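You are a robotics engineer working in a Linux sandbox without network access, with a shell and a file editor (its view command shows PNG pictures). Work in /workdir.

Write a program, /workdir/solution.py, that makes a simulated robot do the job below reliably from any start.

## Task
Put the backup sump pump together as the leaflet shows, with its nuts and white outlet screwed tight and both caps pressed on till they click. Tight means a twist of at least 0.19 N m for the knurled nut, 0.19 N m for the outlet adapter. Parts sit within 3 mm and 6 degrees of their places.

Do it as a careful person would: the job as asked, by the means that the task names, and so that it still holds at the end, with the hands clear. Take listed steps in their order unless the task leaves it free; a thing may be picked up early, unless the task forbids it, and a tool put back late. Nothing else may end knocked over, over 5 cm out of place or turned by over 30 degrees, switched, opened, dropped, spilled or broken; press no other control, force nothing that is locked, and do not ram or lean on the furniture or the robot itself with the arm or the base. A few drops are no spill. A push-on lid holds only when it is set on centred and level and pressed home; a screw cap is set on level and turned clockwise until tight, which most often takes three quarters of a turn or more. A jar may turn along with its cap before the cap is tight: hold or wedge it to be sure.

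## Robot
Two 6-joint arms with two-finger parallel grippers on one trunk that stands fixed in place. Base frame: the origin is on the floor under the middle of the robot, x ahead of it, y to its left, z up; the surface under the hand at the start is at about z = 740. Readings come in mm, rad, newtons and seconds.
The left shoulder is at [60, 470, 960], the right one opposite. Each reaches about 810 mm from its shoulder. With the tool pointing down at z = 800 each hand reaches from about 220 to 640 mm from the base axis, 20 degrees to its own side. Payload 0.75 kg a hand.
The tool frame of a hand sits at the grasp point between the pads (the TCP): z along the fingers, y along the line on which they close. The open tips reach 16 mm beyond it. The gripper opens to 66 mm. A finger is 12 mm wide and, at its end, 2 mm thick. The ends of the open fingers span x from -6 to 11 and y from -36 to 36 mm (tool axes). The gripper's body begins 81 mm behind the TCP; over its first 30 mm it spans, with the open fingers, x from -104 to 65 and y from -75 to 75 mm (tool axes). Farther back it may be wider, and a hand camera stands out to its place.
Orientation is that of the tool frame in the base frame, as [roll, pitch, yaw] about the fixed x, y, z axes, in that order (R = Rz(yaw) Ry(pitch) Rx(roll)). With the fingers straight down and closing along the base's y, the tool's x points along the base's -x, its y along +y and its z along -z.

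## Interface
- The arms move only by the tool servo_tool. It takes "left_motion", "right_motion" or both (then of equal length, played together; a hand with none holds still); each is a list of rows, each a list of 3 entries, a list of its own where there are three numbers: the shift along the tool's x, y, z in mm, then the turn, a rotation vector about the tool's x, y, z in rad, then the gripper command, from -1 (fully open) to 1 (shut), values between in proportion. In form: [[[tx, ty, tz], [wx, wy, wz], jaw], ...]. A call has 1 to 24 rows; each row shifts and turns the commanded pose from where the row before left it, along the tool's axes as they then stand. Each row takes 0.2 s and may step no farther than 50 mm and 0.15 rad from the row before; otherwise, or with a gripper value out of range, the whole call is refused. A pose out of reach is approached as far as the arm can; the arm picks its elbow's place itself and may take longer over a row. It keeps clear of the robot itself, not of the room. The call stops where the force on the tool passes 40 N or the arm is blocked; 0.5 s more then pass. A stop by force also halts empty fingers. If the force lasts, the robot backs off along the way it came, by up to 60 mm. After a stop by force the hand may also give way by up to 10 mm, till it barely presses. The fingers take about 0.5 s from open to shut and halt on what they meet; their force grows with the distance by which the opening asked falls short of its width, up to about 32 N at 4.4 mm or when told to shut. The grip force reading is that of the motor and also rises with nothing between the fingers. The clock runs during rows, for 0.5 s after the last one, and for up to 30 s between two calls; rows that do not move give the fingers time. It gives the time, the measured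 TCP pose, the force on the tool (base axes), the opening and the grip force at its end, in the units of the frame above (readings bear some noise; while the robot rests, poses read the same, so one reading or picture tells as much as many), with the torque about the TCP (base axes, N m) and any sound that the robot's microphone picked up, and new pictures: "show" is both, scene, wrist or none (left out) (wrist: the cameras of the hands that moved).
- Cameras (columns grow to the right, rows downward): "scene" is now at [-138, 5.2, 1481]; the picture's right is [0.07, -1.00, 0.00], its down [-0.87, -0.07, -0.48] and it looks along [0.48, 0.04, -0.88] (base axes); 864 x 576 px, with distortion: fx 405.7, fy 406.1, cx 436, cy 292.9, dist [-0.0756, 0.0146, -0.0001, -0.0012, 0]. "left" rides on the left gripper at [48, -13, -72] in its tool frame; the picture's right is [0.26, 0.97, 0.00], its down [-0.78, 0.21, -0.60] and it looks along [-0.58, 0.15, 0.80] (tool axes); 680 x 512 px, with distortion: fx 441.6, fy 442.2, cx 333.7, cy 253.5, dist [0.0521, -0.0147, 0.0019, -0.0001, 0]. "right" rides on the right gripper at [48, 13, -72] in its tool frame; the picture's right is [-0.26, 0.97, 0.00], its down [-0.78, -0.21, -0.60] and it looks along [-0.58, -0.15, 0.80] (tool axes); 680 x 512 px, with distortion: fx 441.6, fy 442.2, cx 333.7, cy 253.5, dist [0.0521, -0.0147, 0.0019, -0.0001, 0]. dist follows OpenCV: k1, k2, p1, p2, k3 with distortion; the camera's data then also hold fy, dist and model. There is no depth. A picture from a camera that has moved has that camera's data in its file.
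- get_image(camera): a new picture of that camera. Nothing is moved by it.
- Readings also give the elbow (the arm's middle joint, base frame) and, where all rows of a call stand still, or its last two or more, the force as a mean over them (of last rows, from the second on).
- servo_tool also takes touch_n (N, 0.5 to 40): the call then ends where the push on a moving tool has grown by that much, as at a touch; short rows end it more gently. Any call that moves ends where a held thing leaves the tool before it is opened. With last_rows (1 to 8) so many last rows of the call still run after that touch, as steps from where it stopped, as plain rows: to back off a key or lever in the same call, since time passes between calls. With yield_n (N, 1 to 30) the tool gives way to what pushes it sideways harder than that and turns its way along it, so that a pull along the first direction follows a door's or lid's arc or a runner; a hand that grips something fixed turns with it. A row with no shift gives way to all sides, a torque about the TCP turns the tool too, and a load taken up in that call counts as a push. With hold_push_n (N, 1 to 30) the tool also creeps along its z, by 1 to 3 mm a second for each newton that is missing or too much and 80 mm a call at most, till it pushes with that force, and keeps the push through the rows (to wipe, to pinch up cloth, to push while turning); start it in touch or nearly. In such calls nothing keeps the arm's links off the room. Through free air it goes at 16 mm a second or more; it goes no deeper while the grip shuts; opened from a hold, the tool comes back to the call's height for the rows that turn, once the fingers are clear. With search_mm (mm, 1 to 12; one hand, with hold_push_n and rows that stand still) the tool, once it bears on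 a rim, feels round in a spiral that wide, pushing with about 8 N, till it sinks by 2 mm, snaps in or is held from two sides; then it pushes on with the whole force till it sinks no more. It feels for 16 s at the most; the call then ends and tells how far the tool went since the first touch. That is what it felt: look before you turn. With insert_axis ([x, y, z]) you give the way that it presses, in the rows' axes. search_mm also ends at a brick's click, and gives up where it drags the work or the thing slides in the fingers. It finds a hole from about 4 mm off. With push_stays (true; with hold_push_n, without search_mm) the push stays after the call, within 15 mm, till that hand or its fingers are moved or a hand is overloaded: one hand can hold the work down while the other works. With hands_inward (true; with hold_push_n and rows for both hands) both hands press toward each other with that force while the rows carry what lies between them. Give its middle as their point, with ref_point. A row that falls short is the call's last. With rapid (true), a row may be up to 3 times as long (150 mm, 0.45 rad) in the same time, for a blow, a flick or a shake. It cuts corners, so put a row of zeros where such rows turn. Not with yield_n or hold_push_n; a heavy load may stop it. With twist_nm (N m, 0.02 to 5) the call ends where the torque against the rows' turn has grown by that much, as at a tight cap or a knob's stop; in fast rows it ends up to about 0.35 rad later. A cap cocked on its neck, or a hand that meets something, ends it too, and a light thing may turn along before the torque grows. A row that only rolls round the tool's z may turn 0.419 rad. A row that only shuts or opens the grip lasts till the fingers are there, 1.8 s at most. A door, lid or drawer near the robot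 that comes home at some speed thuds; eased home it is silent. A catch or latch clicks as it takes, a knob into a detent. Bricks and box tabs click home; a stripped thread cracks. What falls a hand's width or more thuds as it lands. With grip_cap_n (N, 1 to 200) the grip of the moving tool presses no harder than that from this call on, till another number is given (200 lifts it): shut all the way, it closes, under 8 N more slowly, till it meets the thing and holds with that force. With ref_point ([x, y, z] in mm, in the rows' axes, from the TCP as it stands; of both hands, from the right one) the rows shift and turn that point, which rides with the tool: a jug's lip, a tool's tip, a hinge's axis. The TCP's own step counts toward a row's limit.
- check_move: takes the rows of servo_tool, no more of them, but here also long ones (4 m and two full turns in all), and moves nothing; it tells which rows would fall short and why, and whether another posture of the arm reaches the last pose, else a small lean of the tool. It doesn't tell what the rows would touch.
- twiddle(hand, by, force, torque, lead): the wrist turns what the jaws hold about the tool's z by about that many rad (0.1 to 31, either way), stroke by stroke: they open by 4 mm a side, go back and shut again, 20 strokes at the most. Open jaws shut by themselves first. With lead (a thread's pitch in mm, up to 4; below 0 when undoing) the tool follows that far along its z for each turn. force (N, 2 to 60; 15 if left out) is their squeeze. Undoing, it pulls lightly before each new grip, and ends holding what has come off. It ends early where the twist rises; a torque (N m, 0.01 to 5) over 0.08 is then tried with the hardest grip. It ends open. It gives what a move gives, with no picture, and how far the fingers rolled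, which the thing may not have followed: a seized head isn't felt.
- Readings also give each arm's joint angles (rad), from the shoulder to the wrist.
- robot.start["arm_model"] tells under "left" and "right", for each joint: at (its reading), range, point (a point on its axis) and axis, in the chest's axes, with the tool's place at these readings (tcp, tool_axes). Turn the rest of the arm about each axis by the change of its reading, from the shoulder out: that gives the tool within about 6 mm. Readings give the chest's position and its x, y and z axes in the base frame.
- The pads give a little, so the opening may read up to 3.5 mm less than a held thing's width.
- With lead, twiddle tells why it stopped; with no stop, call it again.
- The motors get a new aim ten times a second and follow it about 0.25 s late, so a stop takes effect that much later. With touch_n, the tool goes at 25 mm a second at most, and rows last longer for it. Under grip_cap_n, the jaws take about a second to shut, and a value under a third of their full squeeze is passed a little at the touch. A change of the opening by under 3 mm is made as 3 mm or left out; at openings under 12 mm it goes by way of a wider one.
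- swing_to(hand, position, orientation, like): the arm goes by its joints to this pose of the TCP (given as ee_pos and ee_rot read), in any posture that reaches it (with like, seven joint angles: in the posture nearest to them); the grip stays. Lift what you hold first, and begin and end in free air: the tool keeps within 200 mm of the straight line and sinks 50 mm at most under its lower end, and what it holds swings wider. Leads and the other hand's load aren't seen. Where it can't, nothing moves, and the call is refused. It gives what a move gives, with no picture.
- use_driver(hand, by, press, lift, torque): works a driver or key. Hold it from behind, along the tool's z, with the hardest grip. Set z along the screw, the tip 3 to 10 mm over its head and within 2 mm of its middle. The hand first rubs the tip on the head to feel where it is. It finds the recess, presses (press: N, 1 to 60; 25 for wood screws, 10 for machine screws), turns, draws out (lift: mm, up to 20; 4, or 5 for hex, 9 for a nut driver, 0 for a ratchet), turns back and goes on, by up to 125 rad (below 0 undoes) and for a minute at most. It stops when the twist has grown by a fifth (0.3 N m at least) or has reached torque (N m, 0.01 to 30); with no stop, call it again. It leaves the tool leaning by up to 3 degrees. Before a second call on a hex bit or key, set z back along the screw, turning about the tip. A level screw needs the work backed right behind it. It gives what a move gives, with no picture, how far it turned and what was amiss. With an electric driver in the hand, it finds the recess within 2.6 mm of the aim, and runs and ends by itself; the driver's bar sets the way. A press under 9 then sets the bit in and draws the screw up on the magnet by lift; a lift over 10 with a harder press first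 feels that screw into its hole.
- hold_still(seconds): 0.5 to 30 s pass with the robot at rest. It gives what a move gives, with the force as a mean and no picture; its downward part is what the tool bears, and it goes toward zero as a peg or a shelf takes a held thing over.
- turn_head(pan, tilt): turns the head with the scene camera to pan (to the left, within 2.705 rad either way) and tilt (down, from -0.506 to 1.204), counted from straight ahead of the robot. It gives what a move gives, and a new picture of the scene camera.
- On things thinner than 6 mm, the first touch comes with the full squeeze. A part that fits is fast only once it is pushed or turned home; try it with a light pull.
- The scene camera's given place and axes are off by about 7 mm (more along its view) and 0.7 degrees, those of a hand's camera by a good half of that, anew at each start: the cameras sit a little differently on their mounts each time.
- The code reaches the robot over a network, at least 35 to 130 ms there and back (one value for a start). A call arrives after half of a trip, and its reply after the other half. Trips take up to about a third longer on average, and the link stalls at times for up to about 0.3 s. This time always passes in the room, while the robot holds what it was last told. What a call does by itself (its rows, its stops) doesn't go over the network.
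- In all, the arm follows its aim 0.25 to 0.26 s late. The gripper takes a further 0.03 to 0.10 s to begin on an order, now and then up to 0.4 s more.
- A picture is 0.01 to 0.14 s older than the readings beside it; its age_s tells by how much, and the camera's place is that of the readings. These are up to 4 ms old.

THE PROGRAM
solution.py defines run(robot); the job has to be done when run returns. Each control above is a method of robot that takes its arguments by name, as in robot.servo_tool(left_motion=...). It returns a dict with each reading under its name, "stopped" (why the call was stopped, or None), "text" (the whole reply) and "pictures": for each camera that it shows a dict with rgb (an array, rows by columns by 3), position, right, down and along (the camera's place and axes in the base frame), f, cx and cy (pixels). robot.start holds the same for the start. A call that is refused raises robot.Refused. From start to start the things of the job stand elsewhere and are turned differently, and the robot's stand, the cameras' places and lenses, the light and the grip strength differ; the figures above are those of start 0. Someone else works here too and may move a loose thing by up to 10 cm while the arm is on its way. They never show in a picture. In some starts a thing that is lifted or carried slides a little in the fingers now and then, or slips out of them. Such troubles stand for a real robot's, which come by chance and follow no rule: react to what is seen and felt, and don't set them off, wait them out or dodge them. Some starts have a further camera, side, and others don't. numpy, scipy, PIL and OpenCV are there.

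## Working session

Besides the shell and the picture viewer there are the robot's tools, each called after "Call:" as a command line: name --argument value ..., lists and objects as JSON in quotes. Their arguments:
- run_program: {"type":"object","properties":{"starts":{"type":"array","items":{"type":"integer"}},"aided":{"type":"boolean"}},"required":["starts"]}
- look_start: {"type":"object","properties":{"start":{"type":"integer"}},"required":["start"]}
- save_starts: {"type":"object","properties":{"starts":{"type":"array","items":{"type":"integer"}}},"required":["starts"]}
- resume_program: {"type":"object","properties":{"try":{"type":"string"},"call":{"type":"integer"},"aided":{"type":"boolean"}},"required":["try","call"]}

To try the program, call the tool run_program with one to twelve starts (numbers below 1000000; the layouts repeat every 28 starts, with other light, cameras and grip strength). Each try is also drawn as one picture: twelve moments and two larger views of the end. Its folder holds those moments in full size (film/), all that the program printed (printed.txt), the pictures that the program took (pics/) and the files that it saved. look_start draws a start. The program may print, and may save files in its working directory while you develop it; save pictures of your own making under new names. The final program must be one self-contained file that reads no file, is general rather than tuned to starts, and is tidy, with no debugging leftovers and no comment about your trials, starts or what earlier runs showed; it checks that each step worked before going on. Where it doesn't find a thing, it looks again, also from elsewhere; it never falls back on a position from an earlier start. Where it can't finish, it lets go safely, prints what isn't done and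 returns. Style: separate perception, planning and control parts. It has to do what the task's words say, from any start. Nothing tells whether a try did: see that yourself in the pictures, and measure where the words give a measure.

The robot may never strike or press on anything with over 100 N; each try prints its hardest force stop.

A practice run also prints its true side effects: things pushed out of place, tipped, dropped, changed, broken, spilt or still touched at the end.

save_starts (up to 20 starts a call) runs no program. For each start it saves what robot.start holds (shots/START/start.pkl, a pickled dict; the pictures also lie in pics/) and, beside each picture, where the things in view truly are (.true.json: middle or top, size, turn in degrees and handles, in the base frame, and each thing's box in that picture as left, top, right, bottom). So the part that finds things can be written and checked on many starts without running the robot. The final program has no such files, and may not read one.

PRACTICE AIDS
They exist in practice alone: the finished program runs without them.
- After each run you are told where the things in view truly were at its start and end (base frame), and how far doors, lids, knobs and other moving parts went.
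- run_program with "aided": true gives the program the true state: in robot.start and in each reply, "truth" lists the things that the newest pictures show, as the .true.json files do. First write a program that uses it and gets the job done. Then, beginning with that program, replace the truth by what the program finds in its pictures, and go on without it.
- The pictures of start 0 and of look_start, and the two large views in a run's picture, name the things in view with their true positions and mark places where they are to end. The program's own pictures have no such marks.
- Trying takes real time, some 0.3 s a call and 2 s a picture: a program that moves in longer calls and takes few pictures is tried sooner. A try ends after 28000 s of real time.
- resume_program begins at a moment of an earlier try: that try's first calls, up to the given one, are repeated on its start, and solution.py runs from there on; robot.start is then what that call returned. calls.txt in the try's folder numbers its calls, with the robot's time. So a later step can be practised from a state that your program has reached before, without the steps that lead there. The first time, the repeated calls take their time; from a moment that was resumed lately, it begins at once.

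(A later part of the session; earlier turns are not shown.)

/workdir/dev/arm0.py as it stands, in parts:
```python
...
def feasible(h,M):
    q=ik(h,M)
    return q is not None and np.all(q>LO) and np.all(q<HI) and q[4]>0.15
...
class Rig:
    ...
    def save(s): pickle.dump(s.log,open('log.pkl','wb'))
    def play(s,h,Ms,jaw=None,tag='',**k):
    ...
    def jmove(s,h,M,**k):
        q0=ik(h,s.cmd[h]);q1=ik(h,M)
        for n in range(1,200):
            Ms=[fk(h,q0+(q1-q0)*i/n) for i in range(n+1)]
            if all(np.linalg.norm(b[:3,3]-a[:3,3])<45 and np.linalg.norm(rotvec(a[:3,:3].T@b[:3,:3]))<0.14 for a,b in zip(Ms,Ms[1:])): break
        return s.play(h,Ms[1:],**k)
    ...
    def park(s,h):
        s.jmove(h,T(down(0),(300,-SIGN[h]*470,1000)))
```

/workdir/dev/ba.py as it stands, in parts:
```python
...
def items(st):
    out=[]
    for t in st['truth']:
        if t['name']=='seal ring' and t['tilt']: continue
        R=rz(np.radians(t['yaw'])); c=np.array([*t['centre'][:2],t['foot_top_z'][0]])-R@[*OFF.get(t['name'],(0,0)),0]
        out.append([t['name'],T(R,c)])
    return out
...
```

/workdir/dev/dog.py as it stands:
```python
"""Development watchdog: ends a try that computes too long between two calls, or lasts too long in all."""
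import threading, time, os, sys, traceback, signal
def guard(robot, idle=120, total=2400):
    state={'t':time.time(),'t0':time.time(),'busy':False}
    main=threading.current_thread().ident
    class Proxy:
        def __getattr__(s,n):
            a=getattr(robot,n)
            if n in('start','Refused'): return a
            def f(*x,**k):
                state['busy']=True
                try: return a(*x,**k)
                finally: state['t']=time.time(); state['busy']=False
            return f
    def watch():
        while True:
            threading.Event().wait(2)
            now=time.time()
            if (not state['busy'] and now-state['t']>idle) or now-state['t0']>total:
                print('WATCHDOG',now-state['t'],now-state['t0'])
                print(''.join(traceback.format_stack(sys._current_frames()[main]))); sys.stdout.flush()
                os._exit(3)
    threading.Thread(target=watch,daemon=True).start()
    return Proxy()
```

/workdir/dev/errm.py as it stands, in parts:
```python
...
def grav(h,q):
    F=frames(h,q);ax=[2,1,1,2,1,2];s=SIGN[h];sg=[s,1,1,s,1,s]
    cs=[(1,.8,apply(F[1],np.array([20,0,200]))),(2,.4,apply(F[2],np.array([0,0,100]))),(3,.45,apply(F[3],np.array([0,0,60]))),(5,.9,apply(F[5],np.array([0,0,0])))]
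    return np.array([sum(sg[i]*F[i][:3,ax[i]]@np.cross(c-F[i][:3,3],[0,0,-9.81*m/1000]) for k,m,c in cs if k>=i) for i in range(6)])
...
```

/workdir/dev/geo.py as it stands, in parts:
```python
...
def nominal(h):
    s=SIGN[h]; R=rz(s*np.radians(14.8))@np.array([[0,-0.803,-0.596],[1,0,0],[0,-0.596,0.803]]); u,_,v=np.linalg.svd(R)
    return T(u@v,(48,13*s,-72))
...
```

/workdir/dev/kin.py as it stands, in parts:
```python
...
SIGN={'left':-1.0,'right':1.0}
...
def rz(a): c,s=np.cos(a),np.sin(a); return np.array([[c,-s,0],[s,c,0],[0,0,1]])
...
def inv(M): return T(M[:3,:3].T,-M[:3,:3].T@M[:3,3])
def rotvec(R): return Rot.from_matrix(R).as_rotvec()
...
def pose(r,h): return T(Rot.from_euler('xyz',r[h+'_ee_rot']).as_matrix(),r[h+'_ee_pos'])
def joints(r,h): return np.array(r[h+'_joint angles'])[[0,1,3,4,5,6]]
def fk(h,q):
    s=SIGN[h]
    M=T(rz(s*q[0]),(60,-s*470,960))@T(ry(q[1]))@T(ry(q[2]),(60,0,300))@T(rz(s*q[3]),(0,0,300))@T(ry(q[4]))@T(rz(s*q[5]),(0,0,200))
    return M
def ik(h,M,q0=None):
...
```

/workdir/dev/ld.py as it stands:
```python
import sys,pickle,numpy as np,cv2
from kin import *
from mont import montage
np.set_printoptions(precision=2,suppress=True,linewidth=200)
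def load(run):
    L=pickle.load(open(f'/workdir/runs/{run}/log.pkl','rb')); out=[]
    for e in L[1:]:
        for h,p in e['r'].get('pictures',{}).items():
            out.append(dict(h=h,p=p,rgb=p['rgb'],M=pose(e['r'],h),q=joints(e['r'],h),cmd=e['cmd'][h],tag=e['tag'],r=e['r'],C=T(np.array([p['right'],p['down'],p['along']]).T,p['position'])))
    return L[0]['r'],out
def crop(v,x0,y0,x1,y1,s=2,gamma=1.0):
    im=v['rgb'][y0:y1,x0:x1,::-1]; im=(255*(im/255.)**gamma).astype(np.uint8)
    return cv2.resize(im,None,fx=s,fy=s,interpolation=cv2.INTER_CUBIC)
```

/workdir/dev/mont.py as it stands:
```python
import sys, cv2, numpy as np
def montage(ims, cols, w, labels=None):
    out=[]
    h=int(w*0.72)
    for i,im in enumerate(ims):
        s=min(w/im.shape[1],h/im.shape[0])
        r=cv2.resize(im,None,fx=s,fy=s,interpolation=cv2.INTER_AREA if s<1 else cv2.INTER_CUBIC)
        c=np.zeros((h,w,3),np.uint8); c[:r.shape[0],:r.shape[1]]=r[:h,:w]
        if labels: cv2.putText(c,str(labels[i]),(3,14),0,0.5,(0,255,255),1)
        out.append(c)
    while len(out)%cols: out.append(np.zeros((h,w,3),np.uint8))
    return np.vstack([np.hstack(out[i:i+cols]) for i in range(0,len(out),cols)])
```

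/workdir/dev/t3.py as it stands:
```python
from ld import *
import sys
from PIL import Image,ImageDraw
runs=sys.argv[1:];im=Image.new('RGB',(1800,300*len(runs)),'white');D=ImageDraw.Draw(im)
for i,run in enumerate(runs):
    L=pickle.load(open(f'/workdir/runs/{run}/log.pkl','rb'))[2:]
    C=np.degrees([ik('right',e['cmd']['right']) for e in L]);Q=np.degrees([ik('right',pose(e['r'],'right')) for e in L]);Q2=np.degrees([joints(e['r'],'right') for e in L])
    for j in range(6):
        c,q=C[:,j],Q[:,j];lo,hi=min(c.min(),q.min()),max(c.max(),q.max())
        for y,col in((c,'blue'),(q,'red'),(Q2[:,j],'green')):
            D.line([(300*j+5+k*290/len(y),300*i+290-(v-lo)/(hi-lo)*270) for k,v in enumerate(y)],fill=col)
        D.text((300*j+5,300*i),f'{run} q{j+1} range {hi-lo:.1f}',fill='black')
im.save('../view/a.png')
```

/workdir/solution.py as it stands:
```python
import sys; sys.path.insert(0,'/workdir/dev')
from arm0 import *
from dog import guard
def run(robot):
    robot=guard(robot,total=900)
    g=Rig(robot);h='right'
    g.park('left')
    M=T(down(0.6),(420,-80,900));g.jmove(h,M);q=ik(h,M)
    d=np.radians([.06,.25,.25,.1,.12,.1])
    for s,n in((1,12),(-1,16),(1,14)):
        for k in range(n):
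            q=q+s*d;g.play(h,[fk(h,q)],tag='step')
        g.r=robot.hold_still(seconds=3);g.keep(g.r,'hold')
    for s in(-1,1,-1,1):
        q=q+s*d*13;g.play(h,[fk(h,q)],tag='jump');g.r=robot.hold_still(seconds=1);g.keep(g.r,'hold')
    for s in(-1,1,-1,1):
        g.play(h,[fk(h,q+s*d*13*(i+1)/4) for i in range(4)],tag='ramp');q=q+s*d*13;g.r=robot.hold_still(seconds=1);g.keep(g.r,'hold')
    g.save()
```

Call:
run_program --starts '[3,18]'

```text
start 3: the program crashed; ended at 49 s after 48 calls; force stops 0; side effects: none; picture: runs/013_start3/film.png
truly, at the start (base frame, mm): pump housing middle [414.0, 80.0, 782.0], turned -94.0 degrees; impeller shaft middle [540.0, -95.0, 782.0], turned -90.0 degrees; impeller middle [380.0, 580.0, 766.0], turned 141.0 degrees; seal ring middle [328.0, 386.0, 755.0], turned -86.0 degrees; pump motor middle [487.0, 347.0, 776.0], turned 168.0 degrees; check poppet middle [587.0, -158.0, 759.0], turned -55.0 degrees; riser pipe middle [303.0, -105.0, 780.0], turned 96.0 degrees; float rod middle [540.0, -215.0, 811.0], turned -90.0 degrees; float bumper middle [344.0, -283.0, 747.0], turned 70.0 degrees; float middle [643.0, -269.0, 765.0], turned 157.0 degrees; knurled nut middle [291.0, 170.0, 748.0], turned -72.0 degrees; knurled nut middle [449.0, -136.0, 748.0], turned -175.0 degrees; knurled nut middle [532.0, 209.0, 748.0], turned -113.0 degrees; terminal cap middle [603.0, 490.0, 750.0], turned -108.0 degrees; outlet adapter middle [347.0, -176.0, 763.0], turned -57.0 degrees; float stop middle [238.0, 66.0, 749.0], turned 77.0 degrees
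truly, at the end (base frame, mm): pump housing middle [414.0, 80.0, 782.0], turned -94.0 degrees; impeller shaft middle [540.0, -95.0, 782.0], turned -90.0 degrees; impeller middle [380.0, 580.0, 766.0], turned 141.0 degrees; seal ring middle [328.0, 386.0, 755.0], turned -86.0 degrees; pump motor middle [487.0, 347.0, 776.0], turned 168.0 degrees; check poppet middle [587.0, -158.0, 759.0], turned -55.0 degrees; riser pipe middle [303.0, -105.0, 780.0], turned 96.0 degrees; float rod middle [540.0, -215.0, 811.0], turned -90.0 degrees; float bumper middle [344.0, -283.0, 747.0], turned 70.0 degrees; float middle [643.0, -269.0, 765.0], turned 157.0 degrees; knurled nut middle [291.0, 170.0, 748.0], turned -72.0 degrees; knurled nut middle [449.0, -136.0, 748.0], turned -175.0 degrees; knurled nut middle [532.0, 209.0, 748.0], turned -113.0 degrees; terminal cap middle [603.0, 490.0, 750.0], turned -108.0 degrees; outlet adapter middle [347.0, -176.0, 763.0], turned -57.0 degrees; float stop middle [238.0, 66.0, 749.0], turned 77.0 degrees
Traceback (most recent call last):
  File "solution.py", line 15, in run
    q=q+s*d*13;g.play(h,[fk(h,q)],tag='jump');g.r=robot.hold_still(seconds=1);g.keep(g.r,'hold')
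               ~~~~~~^^^^^^^^^^^^^^^^^^^^^^^^
  File "/workdir/dev/arm0.py", line 25, in play
    s.r=s.robot.servo_tool(**{h+'_motion':rows[:24]},**kk); rows=rows[24:]
        ~~~~~~~~~~~~~~~~~~^^^^^^^^^^^^^^^^^^^^^^^^^^^^^^^^
  File "/workdir/dev/dog.py", line 12, in f
    try: return a(*x,**k)
                ~^^^^^^^^
Refused: row 1 steps farther than a row can; nothing moved

start 18: the program crashed; ended at 47 s after 48 calls; force stops 0; side effects: none; picture: runs/013_start18/film.png
truly, at the start (base frame, mm): pump housing middle [503.0, 89.0, 782.0], turned -87.0 degrees; impeller shaft middle [590.0, -95.0, 782.0], turned -90.0 degrees; impeller middle [692.0, 542.0, 766.0], turned -80.0 degrees; seal ring middle [376.0, 385.0, 755.0], turned -92.0 degrees; pump motor middle [541.0, 353.0, 776.0], turned -56.0 degrees; check poppet middle [379.0, 36.0, 759.0], turned 55.0 degrees; riser pipe middle [406.0, -235.0, 780.0], turned -16.0 degrees; float rod middle [590.0, -215.0, 811.0], turned -90.0 degrees; float bumper middle [386.0, 152.0, 747.0], turned -59.0 degrees; float middle [712.0, -217.0, 765.0], turned 100.0 degrees; knurled nut middle [620.0, 167.0, 748.0], turned -62.0 degrees; knurled nut middle [351.0, 201.0, 748.0], turned 142.0 degrees; knurled nut middle [487.0, -206.0, 748.0], turned -20.0 degrees; terminal cap middle [557.0, 496.0, 750.0], turned -36.0 degrees; outlet adapter middle [534.0, -300.0, 763.0], turned 175.0 degrees; float stop middle [319.0, 55.0, 749.0], turned -128.0 degrees
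truly, at the end (base frame, mm): pump housing middle [503.0, 89.0, 782.0], turned -87.0 degrees; impeller shaft middle [590.0, -95.0, 782.0], turned -90.0 degrees; impeller middle [692.0, 542.0, 766.0], turned -80.0 degrees; seal ring middle [376.0, 385.0, 755.0], turned -92.0 degrees; pump motor middle [541.0, 353.0, 776.0], turned -56.0 degrees; check poppet middle [379.0, 36.0, 759.0], turned 55.0 degrees; riser pipe middle [406.0, -235.0, 780.0], turned -16.0 degrees; float rod middle [590.0, -215.0, 811.0], turned -90.0 degrees; float bumper middle [386.0, 152.0, 747.0], turned -59.0 degrees; float middle [712.0, -217.0, 765.0], turned 100.0 degrees; knurled nut middle [620.0, 167.0, 748.0], turned -62.0 degrees; knurled nut middle [351.0, 201.0, 748.0], turned 142.0 degrees; knurled nut middle [487.0, -206.0, 748.0], turned -20.0 degrees; terminal cap middle [557.0, 496.0, 750.0], turned -36.0 degrees; outlet adapter middle [534.0, -300.0, 763.0], turned 175.0 degrees; float stop middle [319.0, 55.0, 749.0], turned -128.0 degrees
Traceback (most recent call last):
  File "solution.py", line 15, in run
    q=q+s*d*13;g.play(h,[fk(h,q)],tag='jump');g.r=robot.hold_still(seconds=1);g.keep(g.r,'hold')
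               ~~~~~~^^^^^^^^^^^^^^^^^^^^^^^^
  File "/workdir/dev/arm0.py", line 25, in play
    s.r=s.robot.servo_tool(**{h+'_motion':rows[:24]},**kk); rows=rows[24:]
        ~~~~~~~~~~~~~~~~~~^^^^^^^^^^^^^^^^^^^^^^^^^^^^^^^^
  File "/workdir/dev/dog.py", line 12, in f
    try: return a(*x,**k)
                ~^^^^^^^^
Refused: row 1 steps farther than a row can; nothing moved
```

```bash
cd /workdir/dev; python t3.py 013_start3 013_start18
```

```text
Traceback (most recent call last):
  File "/workdir/dev/t3.py", line 6, in <module>
    L=pickle.load(open(f'/workdir/runs/{run}/log.pkl','rb'))[2:]
                  ~~~~^^^^^^^^^^^^^^^^^^^^^^^^^^^^^^^^^^^^^
FileNotFoundError: [Errno 2] No such file or directory: '/workdir/runs/013_start3/log.pkl'
```

View /workdir/view/a.png

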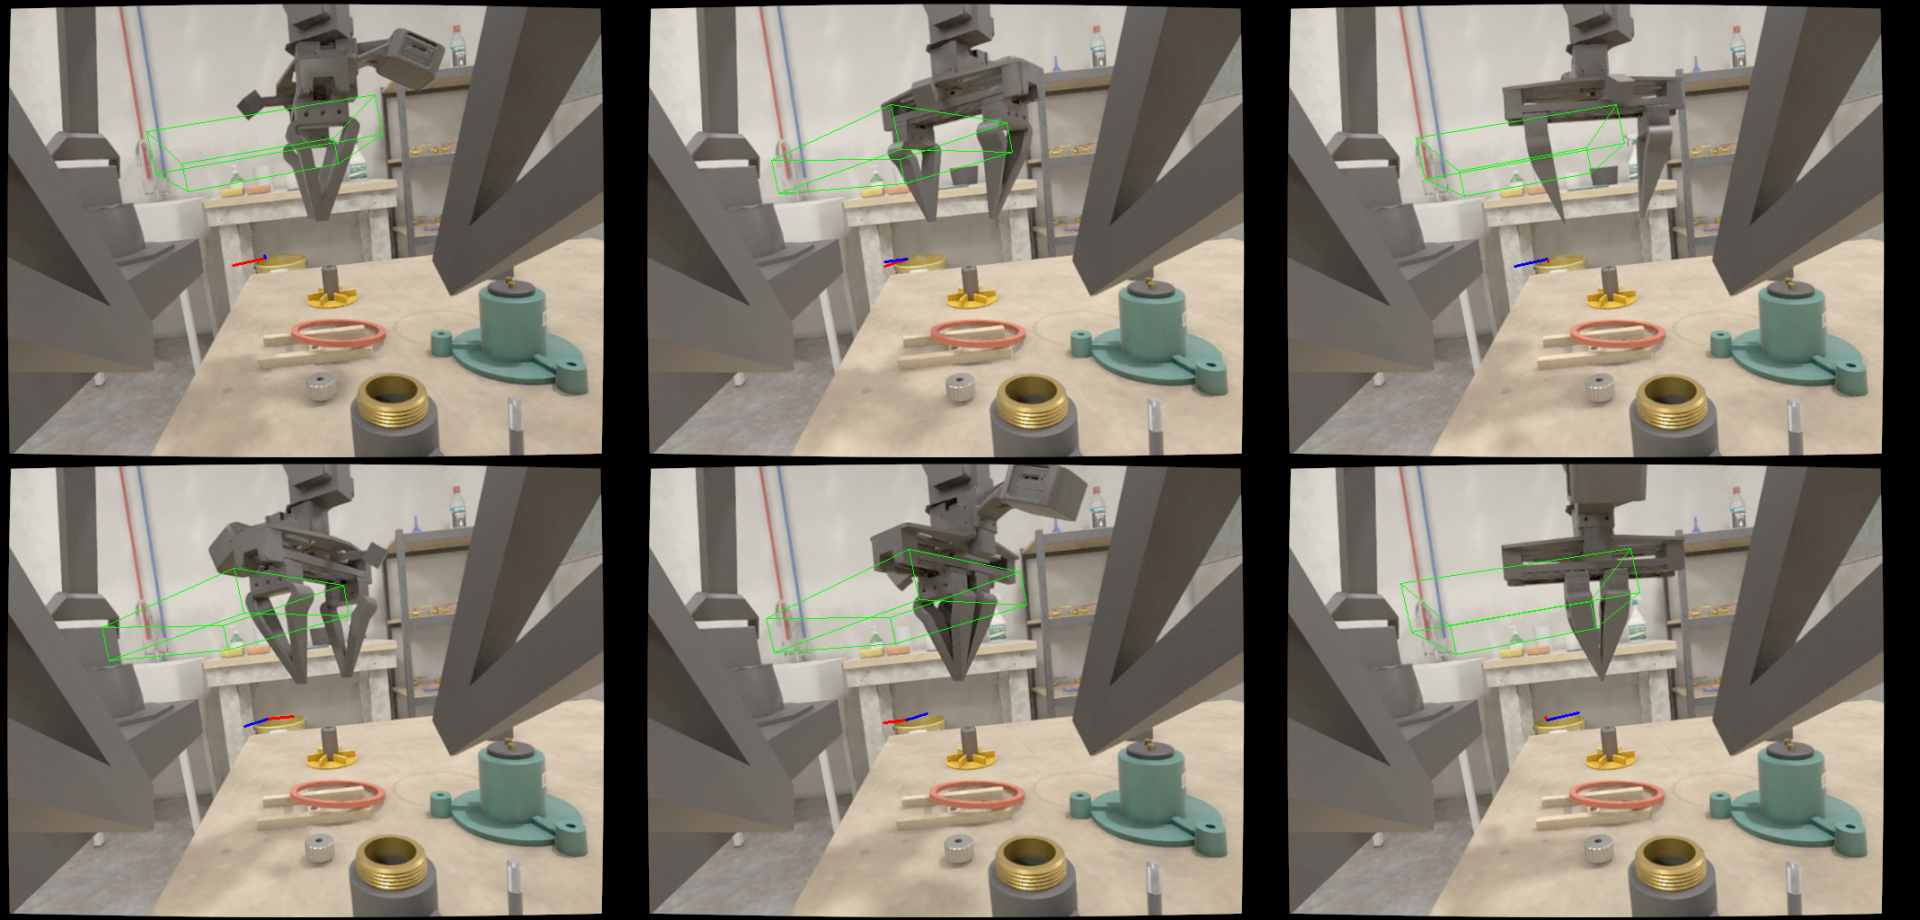

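```bash
cd /workdir; sed -i 's/d\*13/d*10/g' solution.py
```

```text
(no output)
```

Call:
run_program --starts '[18]'

```text
start 18: the program ran to its end; ended at 68 s after 63 calls; force stops 0; side effects: none; picture: runs/014_start18/film.png
truly, at the start (base frame, mm): pump housing middle [503.0, 89.0, 782.0], turned -87.0 degrees; impeller shaft middle [590.0, -95.0, 782.0], turned -90.0 degrees; impeller middle [692.0, 542.0, 766.0], turned -80.0 degrees; seal ring middle [376.0, 385.0, 755.0], turned -92.0 degrees; pump motor middle [541.0, 353.0, 776.0], turned -56.0 degrees; check poppet middle [379.0, 36.0, 759.0], turned 55.0 degrees; riser pipe middle [406.0, -235.0, 780.0], turned -16.0 degrees; float rod middle [590.0, -215.0, 811.0], turned -90.0 degrees; float bumper middle [386.0, 152.0, 747.0], turned -59.0 degrees; float middle [712.0, -217.0, 765.0], turned 100.0 degrees; knurled nut middle [620.0, 167.0, 748.0], turned -62.0 degrees; knurled nut middle [351.0, 201.0, 748.0], turned 142.0 degrees; knurled nut middle [487.0, -206.0, 748.0], turned -20.0 degrees; terminal cap middle [557.0, 496.0, 750.0], turned -36.0 degrees; outlet adapter middle [534.0, -300.0, 763.0], turned 175.0 degrees; float stop middle [319.0, 55.0, 749.0], turned -128.0 degrees
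truly, at the end (base frame, mm): pump housing middle [503.0, 89.0, 782.0], turned -87.0 degrees; impeller shaft middle [590.0, -95.0, 782.0], turned -90.0 degrees; impeller middle [692.0, 542.0, 766.0], turned -80.0 degrees; seal ring middle [376.0, 385.0, 755.0], turned -92.0 degrees; pump motor middle [541.0, 353.0, 776.0], turned -56.0 degrees; check poppet middle [379.0, 36.0, 759.0], turned 55.0 degrees; riser pipe middle [406.0, -235.0, 780.0], turned -16.0 degrees; float rod middle [590.0, -215.0, 811.0], turned -90.0 degrees; float bumper middle [386.0, 152.0, 747.0], turned -59.0 degrees; float middle [712.0, -217.0, 765.0], turned 100.0 degrees; knurled nut middle [620.0, 167.0, 748.0], turned -62.0 degrees; knurled nut middle [351.0, 201.0, 748.0], turned 142.0 degrees; knurled nut middle [487.0, -206.0, 748.0], turned -20.0 degrees; terminal cap middle [557.0, 496.0, 750.0], turned -36.0 degrees; outlet adapter middle [534.0, -300.0, 763.0], turned 175.0 degrees; float stop middle [319.0, 55.0, 749.0], turned -128.0 degrees
```

```bash
cd /workdir/dev; sed -i 's/(1800,300\*len(runs))/(1800,600)/; s/300\*j+5+k\*290\/len(y),300\*i+290/600*(j%3)+5+k*590\/len(y),300*(j\/\/3)+290/; s/D.text((300\*j+5,300\*i)/D.text((600*(j%3)+5,300*(j\/\/3))/' t3.py; python t3.py 014_start18
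```

```text
(no output)
```

View /workdir/view/a.png

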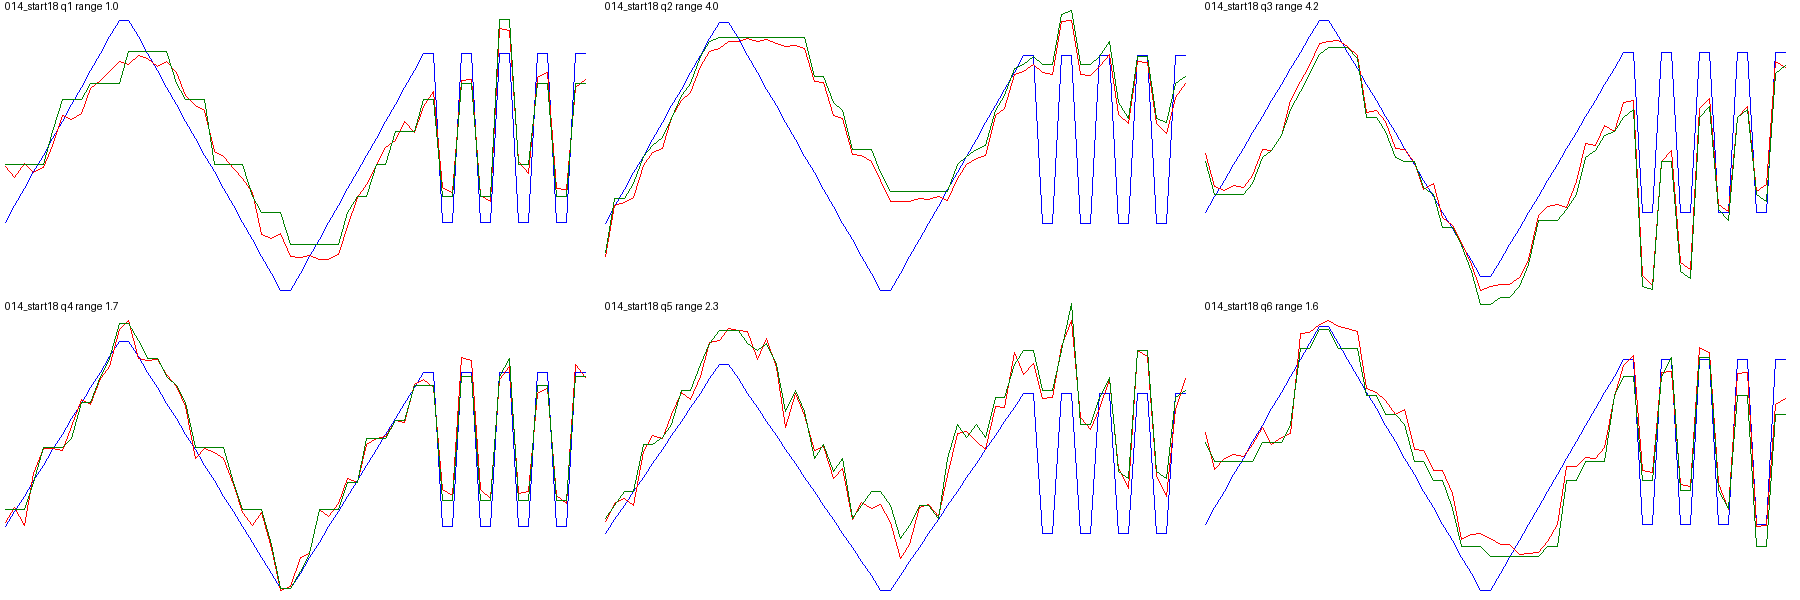

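```bash
cd /workdir/dev; python -c "
from ld import *
np.set_printoptions(precision=1,suppress=True)
L=pickle.load(open('/workdir/runs/014_start18/log.pkl','rb'))[2:]
R=rz(-np.arctan2(390,360));p=None;pc=None
for e in L:
    M=pose(e['r'],'right');C=e['cmd']['right']
    if p is not None: print(e['tag'][0],R@(C[:3,3]-pc),R@(M[:3,3]-p),R@(M[:3,3]-C[:3,3]),np.degrees(R@rotvec(M[:3,:3]@C[:3,:3].T)),R@e['r']['right_ft_force'])
    p=M[:3,3];pc=C[:3,3]
"
```

```text
s [-1.8  0.9 -3.6] [ 1.  -0.  -4.3] [-1.2  1.  -0.8] [ 0.   0.3 -0.1] [-13.2  -0.   -1.9]
s [-1.8  0.9 -3.6] [ 0.1  0.1 -0.1] [0.7 0.2 2.7] [-0.2 -0.3 -0.1] [-4.5 -0.3  0.5]
s [-1.9  0.9 -3.5] [-0.2  0.9 -1.1] [2.4 0.1 5.1] [ 0.  -0.8 -0.1] [0.7 0.4 2.7]
s [-1.9  0.9 -3.5] [-2.   0.7 -4.2] [ 2.2 -0.   4.4] [ 0.1 -0.5 -0.1] [-4.8 -0.6  2.1]
s [-1.9  0.9 -3.5] [-1.6  0.7 -2.8] [ 2.5 -0.2  5.1] [ 0.  -0.6 -0. ] [ 2.9 -0.   2.8]
s [-1.9  0.9 -3.5] [-1.8  0.9 -2.4] [ 2.7 -0.2  6.2] [-0.1 -0.8  0.1] [ 1.5 -0.5  2.4]
s [-2.   0.9 -3.4] [-1.3  0.4 -4.2] [ 3.3 -0.6  5.4] [-0.  -0.8  0.2] [-0.5 -0.6  2.1]
s [-2.   0.9 -3.4] [-2.1  0.8 -3.3] [ 3.2 -0.7  5.5] [ 0.  -0.7  0.2] [1.8 0.1 3.2]
s [-2.   0.9 -3.4] [-2.5  0.7 -3.7] [ 2.7 -0.9  5.2] [-0.1 -0.8  0.3] [2.7 0.2 3.6]
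s [-2.   0.9 -3.4] [-2.8  0.8 -5. ] [ 2.  -1.   3.6] [-0.  -0.5 -0.2] [-5.3 -0.5  1.5]
s [-2.1  0.9 -3.3] [-2.5  0.5 -3. ] [ 1.5 -1.3  3.9] [-0.1 -0.3 -0.2] [-6.   0.   0.3]
s [-2.1  0.9 -3.3] [-1.9  1.1 -2. ] [ 1.8 -1.   5.2] [ 0.1 -0.5 -0.2] [ 3.2 -0.8  2.8]
h [0. 0. 0.] [-0.6  0.1 -0.9] [ 1.1 -0.9  4.3] [ 0.1 -0.3 -0.2] [1.6 0.4 0.9]
s [ 2.1 -0.9  3.3] [-0.  -0.6 -0.1] [-1.  -0.6  0.9] [-0.   0.3 -0.2] [-7.2 -1.1  0.7]
s [ 2.1 -0.9  3.3] [ 0.4 -0.2  0. ] [-2.7  0.1 -2.4] [ 0.   0.9 -0.2] [-6.8  0.6 -1.6]
s [ 2.  -0.9  3.4] [ 1.5 -0.2  0.9] [-3.1  0.7 -4.9] [ 0.1  1.1 -0.3] [-5.6  0.4 -1.3]
s [ 2.  -0.9  3.4] [ 3.7 -0.1  4. ] [-1.5  1.5 -4.3] [0.2 1.  0. ] [-7.8  0.2 -1.7]
s [ 2.  -0.9  3.4] [ 0.8 -0.6  0.3] [-2.7  1.7 -7.4] [ 0.2  1.3 -0. ] [-1.   0.  -2.7]
s [ 2.  -0.9  3.4] [ 2.7 -1.2  1.1] [-1.9  1.4 -9.7] [ 0.2  1.2 -0.1] [ 6.3 -0.3 -2.7]
s [ 1.9 -0.9  3.5] [ 0.9 -1.5  1.8] [ -2.9   0.9 -11.4] [-0.1  1.7 -0. ] [ 3.   0.1 -4.6]
s [ 1.9 -0.9  3.5] [0.8 0.  0.5] [ -4.1   1.8 -14.4] [ 0.1  2.1 -0.2] [ 1.2  0.9 -4.2]
s [ 1.9 -0.9  3.5] [ 2.8 -1.4  5.4] [ -3.2   1.3 -12.5] [ 0.2  1.7 -0.1] [ 6.3  0.2 -2.6]
s [ 1.9 -0.9  3.5] [ 1.9 -0.3  2.2] [ -3.1   1.9 -13.8] [ 0.2  2.  -0.2] [-0.2 -0.4 -4.7]
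s [ 1.8 -0.9  3.6] [ 1.2 -1.   4. ] [ -3.8   1.8 -13.4] [ 0.2  1.9 -0.1] [ 3.9 -0.4 -3.4]
s [ 1.8 -0.9  3.6] [ 2.2 -0.9  3. ] [ -3.4   1.8 -14. ] [ 0.1  2.  -0.2] [ 3.8  0.1 -4.4]
s [ 1.8 -0.9  3.6] [ 2.7 -0.7  5.6] [ -2.4   1.9 -12. ] [ 0.1  1.6 -0.1] [ 8.7 -0.8 -2.7]
s [ 1.8 -0.9  3.6] [ 0.7 -1.1  1.5] [ -3.5   1.7 -14.2] [ 0.3  2.  -0.1] [-0.7 -0.3 -3.5]
s [ 1.7 -0.9  3.7] [ 1.8 -0.9  2.5] [ -3.4   1.7 -15.3] [ 0.2  2.2 -0.1] [ 2.7  0.5 -3. ]
s [ 1.7 -0.9  3.7] [ 2.  -0.8  4.7] [ -3.1   1.8 -14.3] [ 0.   2.2 -0.1] [ 5.6  0.4 -3.2]
h [0. 0. 0.] [ 0.6 -0.7  2.7] [ -2.5   1.2 -11.6] [ 0.   1.7 -0.2] [ 7.6  0.1 -2. ]
s [-1.7  0.9 -3.7] [ 0.9  0.6 -0.2] [ 0.1  0.9 -8.1] [ 0.1  0.8 -0.1] [ 5.5 -1.1 -1.8]
s [-1.7  0.9 -3.7] [-0.4  0.2  0.1] [ 1.4  0.1 -4.4] [ 0.   0.3 -0.1] [ 7.8 -0.   0. ]
s [-1.8  0.9 -3.6] [-1.6  0.8 -1. ] [ 1.6  0.1 -1.7] [ 0.2  0.2 -0. ] [ 7.2 -0.6 -0.7]
s [-1.8  0.9 -3.6] [-1.4 -0.2 -1.4] [ 2.  -1.   0.5] [ 0.1 -0.1  0. ] [ 8.1 -1.   1.3]
s [-1.8  0.9 -3.6] [-2.7  0.5 -3.9] [ 1.1 -1.4  0.2] [ 0.1 -0.1  0.1] [ 2.6 -0.   0.9]
s [-1.8  0.9 -3.6] [-1.8  1.5 -0.2] [ 1.1 -0.8  3.6] [ 0.1 -0.3  0.1] [-5.2  0.1 -0.6]
s [-1.9  0.9 -3.5] [-1.7  0.8 -3.1] [ 1.3 -0.9  4. ] [-0.  -0.2  0.2] [-6.8 -0.4  1.2]
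s [-1.9  0.9 -3.5] [-0.1  1.3 -1.7] [ 3.1 -0.5  5.8] [ 0.1 -0.7 -0.1] [ 0.5 -0.1  2.7]
s [-1.9  0.9 -3.5] [-1.7  0.8 -2.8] [ 3.3 -0.6  6.5] [ 0.1 -0.9  0. ] [0.4 1.3 1.9]
s [-1.9  0.9 -3.5] [-2.6  0.6 -3.5] [ 2.7 -0.9  6.5] [ 0.  -0.9  0.1] [1.4 0.5 2.3]
s [-2.   0.9 -3.4] [-1.9  0.6 -5.1] [ 2.7 -1.2  4.8] [ 0.  -0.6  0.2] [-2.9 -0.4  1.8]
s [-2.   0.9 -3.4] [-1.6  0.6 -2.5] [ 3.1 -1.5  5.7] [-0.1 -0.8  0.2] [2.8 0.5 2.7]
s [-2.   0.9 -3.4] [-2.   0.5 -4. ] [ 3.2 -1.9  5.1] [ 0.  -0.6 -0.1] [-3.6  0.2  1.5]
s [-2.   0.9 -3.4] [-1.5  0.9 -2.5] [ 3.7 -1.8  6. ] [-0.  -0.9 -0.1] [1.4 0.5 3. ]
h [0. 0. 0.] [-0.7  0.3 -1.2] [ 3.  -1.5  4.8] [-0.1 -0.6 -0.1] [-2.3 -0.1  1.4]
j [19.3 -8.8 34.8] [14.  -5.3 14.3] [ -2.3   2.  -15.7] [ 0.2  2.4 -0.2] [ 1.1  0.  -5. ]
h [0. 0. 0.] [ 0.7 -0.3  1. ] [ -1.6   1.7 -14.7] [ 0.2  2.2 -0.2] [ 1.5 -0.5 -3.6]
j [-19.3   8.8 -34.8] [-11.7   6.6 -16.5] [ 6.  -0.5  3.6] [ 0.1 -0.8 -0. ] [-0.1 -0.5  1.7]
h [0. 0. 0.] [-1.6 -0.  -0.9] [ 4.4 -0.5  2.7] [ 0.1 -0.4 -0. ] [-6.3 -0.6  0.4]
j [19.3 -8.8 34.8] [12.3 -6.6 15.7] [ -2.5   1.7 -16.4] [ 0.2  2.4 -0.2] [ 1.5  0.4 -4.1]
h [0. 0. 0.] [ 0.9 -0.4  0.6] [ -1.6   1.3 -15.8] [ 0.2  2.2 -0.2] [ 4.1 -0.2 -3.5]
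j [-19.3   8.8 -34.8] [-12.7   8.2 -13.4] [4.9 0.7 5.6] [-0.  -1.2  0. ] [ 1.8 -0.1  2.2]
h [0. 0. 0.] [-1.8  0.2 -2.2] [3.1 0.9 3.4] [ 0.  -0.6  0. ] [-2.8 -0.4  1.2]
r [19.3 -8.8 34.8] [11.8 -7.  15.8] [ -4.4   2.7 -15.6] [ 0.2  2.3 -0.1] [ 0.8 -0.  -4.3]
h [0. 0. 0.] [ 1.3 -0.3  1.8] [ -3.2   2.4 -13.8] [0.2 1.9 0. ] [ 6.3  0.7 -2.9]
r [-19.3   8.8 -34.8] [-12.3   5.2 -15.3] [ 3.8 -1.2  5.7] [-0.1 -0.7  0. ] [1.9 0.8 1.5]
h [0. 0. 0.] [-0.6  0.2 -0.7] [ 3.2 -0.9  5. ] [-0.1 -0.6  0. ] [ 0.8 -0.9  1.7]
r [19.3 -8.8 34.8] [11.2 -6.  14.5] [ -5.    1.8 -15.3] [0.2 2.3 0.1] [ 2.  -0.5 -4. ]
h [0. 0. 0.] [ 0.3 -0.2  0.8] [ -4.6   1.6 -14.5] [0.1 2.1 0.1] [ 1.8  0.8 -3.8]
r [-19.3   8.8 -34.8] [-12.5   6.3 -14.1] [ 2.2 -0.9  6.2] [ 0.1 -0.9  0.1] [0.6 0.1 0.7]
h [0. 0. 0.] [-0.8 -0.  -1.3] [ 1.4 -0.9  4.9] [-0.  -0.5  0.2] [-1.7 -1.1  1.8]
```

```bash
cd /workdir/dev; ls src; mkdir -p old; mv src/* old/ 2>/dev/null; cat > src/00_head.py <<'E'
"""Assemble the backup sump pump with two soft arms and their hand cameras.

The file has five parts: geometry, the parts of the pump, perception, planning and control.
Lengths are in mm and angles in rad; a pose is a 4 x 4 matrix.
"""
import itertools
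from dataclasses import dataclass

import cv2
import numpy as np
from scipy import ndimage
from scipy.optimize import least_squares
from scipy.spatial.transform import Rotation
E
cat > src/10_geometry.py <<'E'


# ======================================================================================
# Geometry
# ======================================================================================

X, Y, Z = range(3)
TABLE = 740.0
SIDE = {'left': 1.0, 'right': -1.0}
SHOULDER = {hand: np.array([60.0, 470.0 * side, 960.0]) for hand, side in SIDE.items()}
JOINT_AXES = (Z, Y, Y, Z, Y, Z)
JOINT_ORIGINS = ((0, 0, 0), (0, 0, 0), (60, 0, 300), (0, 0, 200), (0, 0, 100), (0, 0, 105))
UPPER_ARM, FOREARM, HAND_LENGTH = np.hypot(60, 300), 300.0, 200.0
ELBOW_STRAIGHT = np.arctan2(60, 300)
LINK_MASSES = ((1, 0.8, (20, 0, 200)), (2, 0.4, (0, 0, 100)), (3, 0.45, (0, 0, 60)), (5, 0.9, (0, 0, 0)))
FINGERTIP = 16.0
OPEN = 66.0


def turn(axis, angle):
    angle = np.asarray(angle, float)
    pose = np.tile(np.eye(4), angle.shape + (1, 1))
    i, j = (axis + 1) % 3, (axis + 2) % 3
    pose[..., i, i] = pose[..., j, j] = np.cos(angle)
    pose[..., j, i] = np.sin(angle)
    pose[..., i, j] = -np.sin(angle)
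    return pose


def shift(offset):
    offset = np.asarray(offset, float)
    pose = np.tile(np.eye(4), offset.shape[:-1] + (1, 1))
    pose[..., :3, 3] = offset
    return pose


def lift(height):
    return shift(np.multiply.outer(height, (0, 0, 1)))


def inverse(pose):
    return np.linalg.inv(pose)


def carry(pose, points):
    """Points of a frame, in the frame that holds the pose."""
    return points @ np.swapaxes(pose[..., :3, :3], -1, -2) + pose[..., None, :3, 3]


def spot(pose, point):
    return pose[..., :3, :3] @ np.asarray(point, float) + pose[..., :3, 3]


def from_twist(twist):
    pose = shift(twist[:3])
    pose[:3, :3] = Rotation.from_rotvec(twist[3:]).as_matrix()
    return pose


def to_twist(pose):
    return np.r_[pose[:3, 3], Rotation.from_matrix(pose[:3, :3]).as_rotvec()]


def adjoint(pose):
    """Matrix that takes a twist from a frame into the frame that holds its pose."""
    result = np.kron(np.eye(2), pose[:3, :3])
    result[:3, 3:] = np.cross(pose[:3, 3], pose[:3, :3], axis=0)
    return result


def norm(vectors):
    return np.linalg.norm(vectors, axis=-1)


def unit(vectors):
    return vectors / np.maximum(norm(vectors), 1e-9)[..., None]


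def wrap(angle):
    return (angle + np.pi) % (2 * np.pi) - np.pi


def bearing(vector):
    return np.arctan2(vector[..., 1], vector[..., 0])


def heading(angle):
    return np.stack([np.cos(angle), np.sin(angle), 0 * angle], -1)


def tilt_of(pose):
    return np.arccos(np.clip(pose[..., 2, 2], -1, 1))


def pointing(yaw, lean):
    """Tool turned fingers down, closing level, with the fingers leaning towards the bearing yaw."""
    return turn(Z, yaw) @ turn(Y, np.pi - np.asarray(lean))


def link_frames(joints):
    """Frames of the six joints and of the tool, seen from the shoulder."""
    frames, pose = [], np.eye(4)
    for i, (axis, origin) in enumerate(zip(JOINT_AXES, JOINT_ORIGINS)):
        pose = pose @ shift(origin) @ turn(axis, joints[..., i])
        frames.append(pose)
    return frames + [pose @ lift(HAND_LENGTH - JOINT_ORIGINS[5][2])]


def joints_for(pose):
    """Joint angles, elbow up, for tool poses seen from the shoulder; the elbow is straight if out of reach."""
    wrist = spot(pose, (0, 0, -HAND_LENGTH))
    cosine = (norm(wrist) ** 2 - UPPER_ARM ** 2 - FOREARM ** 2) / (2 * UPPER_ARM * FOREARM)
    bend = np.arccos(np.clip(cosine, -1, 1))
    waist, elbow = bearing(wrist), bend + ELBOW_STRAIGHT
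    shoulder = (np.arctan2(norm(wrist[..., :2]), wrist[..., 2]) - ELBOW_STRAIGHT
                - np.arctan2(FOREARM * np.sin(bend), UPPER_ARM + FOREARM * np.cos(bend)))
    rest = turn(Y, -shoulder - elbow) @ turn(Z, -waist) @ pose
    return np.stack([waist, shoulder, elbow, bearing(rest[..., :3, 2]), tilt_of(rest),
                     np.arctan2(rest[..., 2, 1], -rest[..., 2, 0])], -1)


def gravity_torques(joints):
    """Torque in N m that the weight of the arm puts on each joint."""
    frames = link_frames(joints)
    torques = np.zeros(np.shape(joints))
    for link, mass, centre in LINK_MASSES:
        for i in range(link + 1):
            lever, axis = spot(frames[link], centre) - frames[i][..., :3, 3], frames[i][..., :3, JOINT_AXES[i]]
            torques[..., i] += (axis[..., 1] * lever[..., 0] - axis[..., 0] * lever[..., 1]) * mass * 9.81e-3
    return torques


def finger_corners(length):
    """Corners (x, distance outside the opening) of a finger's section at a length from its tip."""
    back, front = -1.8 - 0.354 * length, 8 + 0.204 * length
    inner, outer = 0.097 * length, 2.3 + 0.424 * length
    return np.array([(back, inner), (front, inner), (front, outer), (back, outer)])


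def finger_point(side, corner, length, width):
    x, outside = finger_corners(length)[corner]
    return np.array([x, side * (width / 2 + outside), FINGERTIP - length])
E
cat > build.py <<'E'
"""python build.py [devscript]: joins src/*.py into ../solution.py; with a dev script, that is appended."""
import sys,glob
txt=''.join(open(f).read() for f in sorted(glob.glob('/workdir/dev/src/*.py')))
open('/workdir/dev/core.py','w').write(txt)
if len(sys.argv)>1 and sys.argv[1]!='-':
    txt+='\n\n'+open(sys.argv[1]).read()
if len(sys.argv)>1: open('/workdir/solution.py','w').write(txt)
E
python build.py; python -c "
from core import *
import kin,geo
from errm import grav
q=np.array([.3,.5,1.2,.4,1.1,-.7]);M=link_frames(q)[-1]
print(np.abs(shift(SHOULDER['right'])@M-kin.fk('right',q)).max(),joints_for(M),gravity_torques(q),grav('right',q))
print(pointing(0.,0.3).round(2)); print(joints_for(link_frames(np.array([q,q]))[-1]).shape)
# survey poses
for h in SIDE:
  s=SIDE[h];C=geo.nominal(h)
  for x,y,d,lean,spin in((340,430,400,-.3,0),(640,480,430,.1,-.5),(620,200,430,.15,.5),(470,300,350,-.1,1.3),(340,170,400,-.3,-.7),(330,-50,420,0,.6),(580,-50,450,.25,-.3)):
    t=np.array([x,y*s,TABLE]);R=pointing(bearing(t-SHOULDER[h]),lean)@turn(Z,spin*s)
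    M=shift(t)@R@shift(-spot(C,unit(np.array([0,-.25,1]))*d))
    print(h,M[:3,3].round(),joints_for(shift(-SHOULDER[h])@M).round(2))
"
```

```text
1.1368683772161603e-13 [ 0.3  0.5  1.2  0.4  1.1 -0.7] [ 0.    8.74  4.47 -0.32  0.28  0.  ] [ 0.    8.74  4.47 -0.32  0.28  0.  ]
[[-0.96  0.    0.3   0.  ]
 [ 0.    1.    0.    0.  ]
 [-0.3   0.   -0.96  0.  ]
 [ 0.    0.    0.    1.  ]]
(2, 6)
left [ 328.  405. 1054.] [-0.22 -0.08  1.71 -0.02  1.81 -0.08]
left [ 526.  399. 1055.] [-0.16  0.32  1.15  0.02  1.57 -0.68]
left [ 489.  294. 1045.] [-0.38  0.25  1.29 -0.01  1.45  0.56]
left [482. 374. 994.] [-0.23  0.33  1.34  0.02  1.57  1.46]
left [ 299.   90. 1042.] [-0.99  0.57  0.83 -0.06  2.04 -0.89]
left [ 315.   60. 1056.] [-1.01  0.46  0.93 -0.    1.75  0.68]
left [ 403.   36. 1047.] [-0.91  0.56  0.82  0.03  1.52 -0.43]
right [ 328. -405. 1054.] [ 0.22 -0.08  1.71  0.02  1.81  0.08]
right [ 526. -399. 1055.] [ 0.16  0.32  1.15 -0.02  1.57  0.68]
right [ 489. -294. 1045.] [ 0.38  0.25  1.29  0.01  1.45 -0.56]
right [ 482. -374.  994.] [ 0.23  0.33  1.34 -0.02  1.57 -1.46]
right [ 299.  -90. 1042.] [0.99 0.57 0.83 0.06 2.04 0.89]
right [ 315.  -60. 1056.] [ 1.01  0.46  0.93  0.    1.75 -0.68]
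right [ 403.  -36. 1047.] [ 0.91  0.56  0.82 -0.03  1.52  0.43]
```

```bash
cd /workdir; cat > solution.py <<'E'
import sys; sys.path.insert(0,'/workdir/dev')
from arm0 import *
from dog import guard
import core as c, geo
def run(robot):
    robot=guard(robot,total=900)
    g=Rig(robot)
    g.park('left');g.park('right')
    for h in SIGN:
        s=c.SIDE[h];C=geo.nominal(h)
        for x,y,d,lean,spin in((340,450,400,-.3,0),(660,500,430,.15,-.5),(640,220,430,.2,.5),(470,300,350,-.1,1.3),(340,170,400,-.25,-.7),(330,-50,420,0,.6),(600,-50,450,.3,-.3)):
            t=np.array([x,y*s,740.]);R=c.pointing(c.bearing(t-c.SHOULDER[h]),lean)@c.turn(2,spin*s)
            M=c.shift(t)@R@c.shift(-c.spot(C,c.unit(np.array([0,-.25,1]))*d))
            g.jmove(h,M);g.play(h,[M],show='wrist',tag='view')
        if h=='left' and robot.start['truth'] and any(t['name']=='pump housing' and t['centre'][0]==476 for t in robot.start['truth']):
            rng=np.random.default_rng(0);out=[]
            for k in range(400):
                M=c.shift((rng.uniform(190,330),rng.uniform(0,600),rng.uniform(750,900)))@c.pointing(rng.uniform(-3,3),rng.uniform(-.3,.8))
                if not feasible(h,M) or ik(h,M)[4]<0.4: continue
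                D=inv(g.cmd[h])@M
                try: r=robot.check_move(left_motion=[[D[:3,3].tolist(),rotvec(D[:3,:3]).tolist(),-1]]);out.append((M,r['text']))
                except robot.Refused as e: out.append((M,'refused '+str(e)))
                if len(out)>=120: break
            pickle.dump(out,open('probe.pkl','wb'))
        g.park(h)
    g.save()
E
```

```text
(no output)
```

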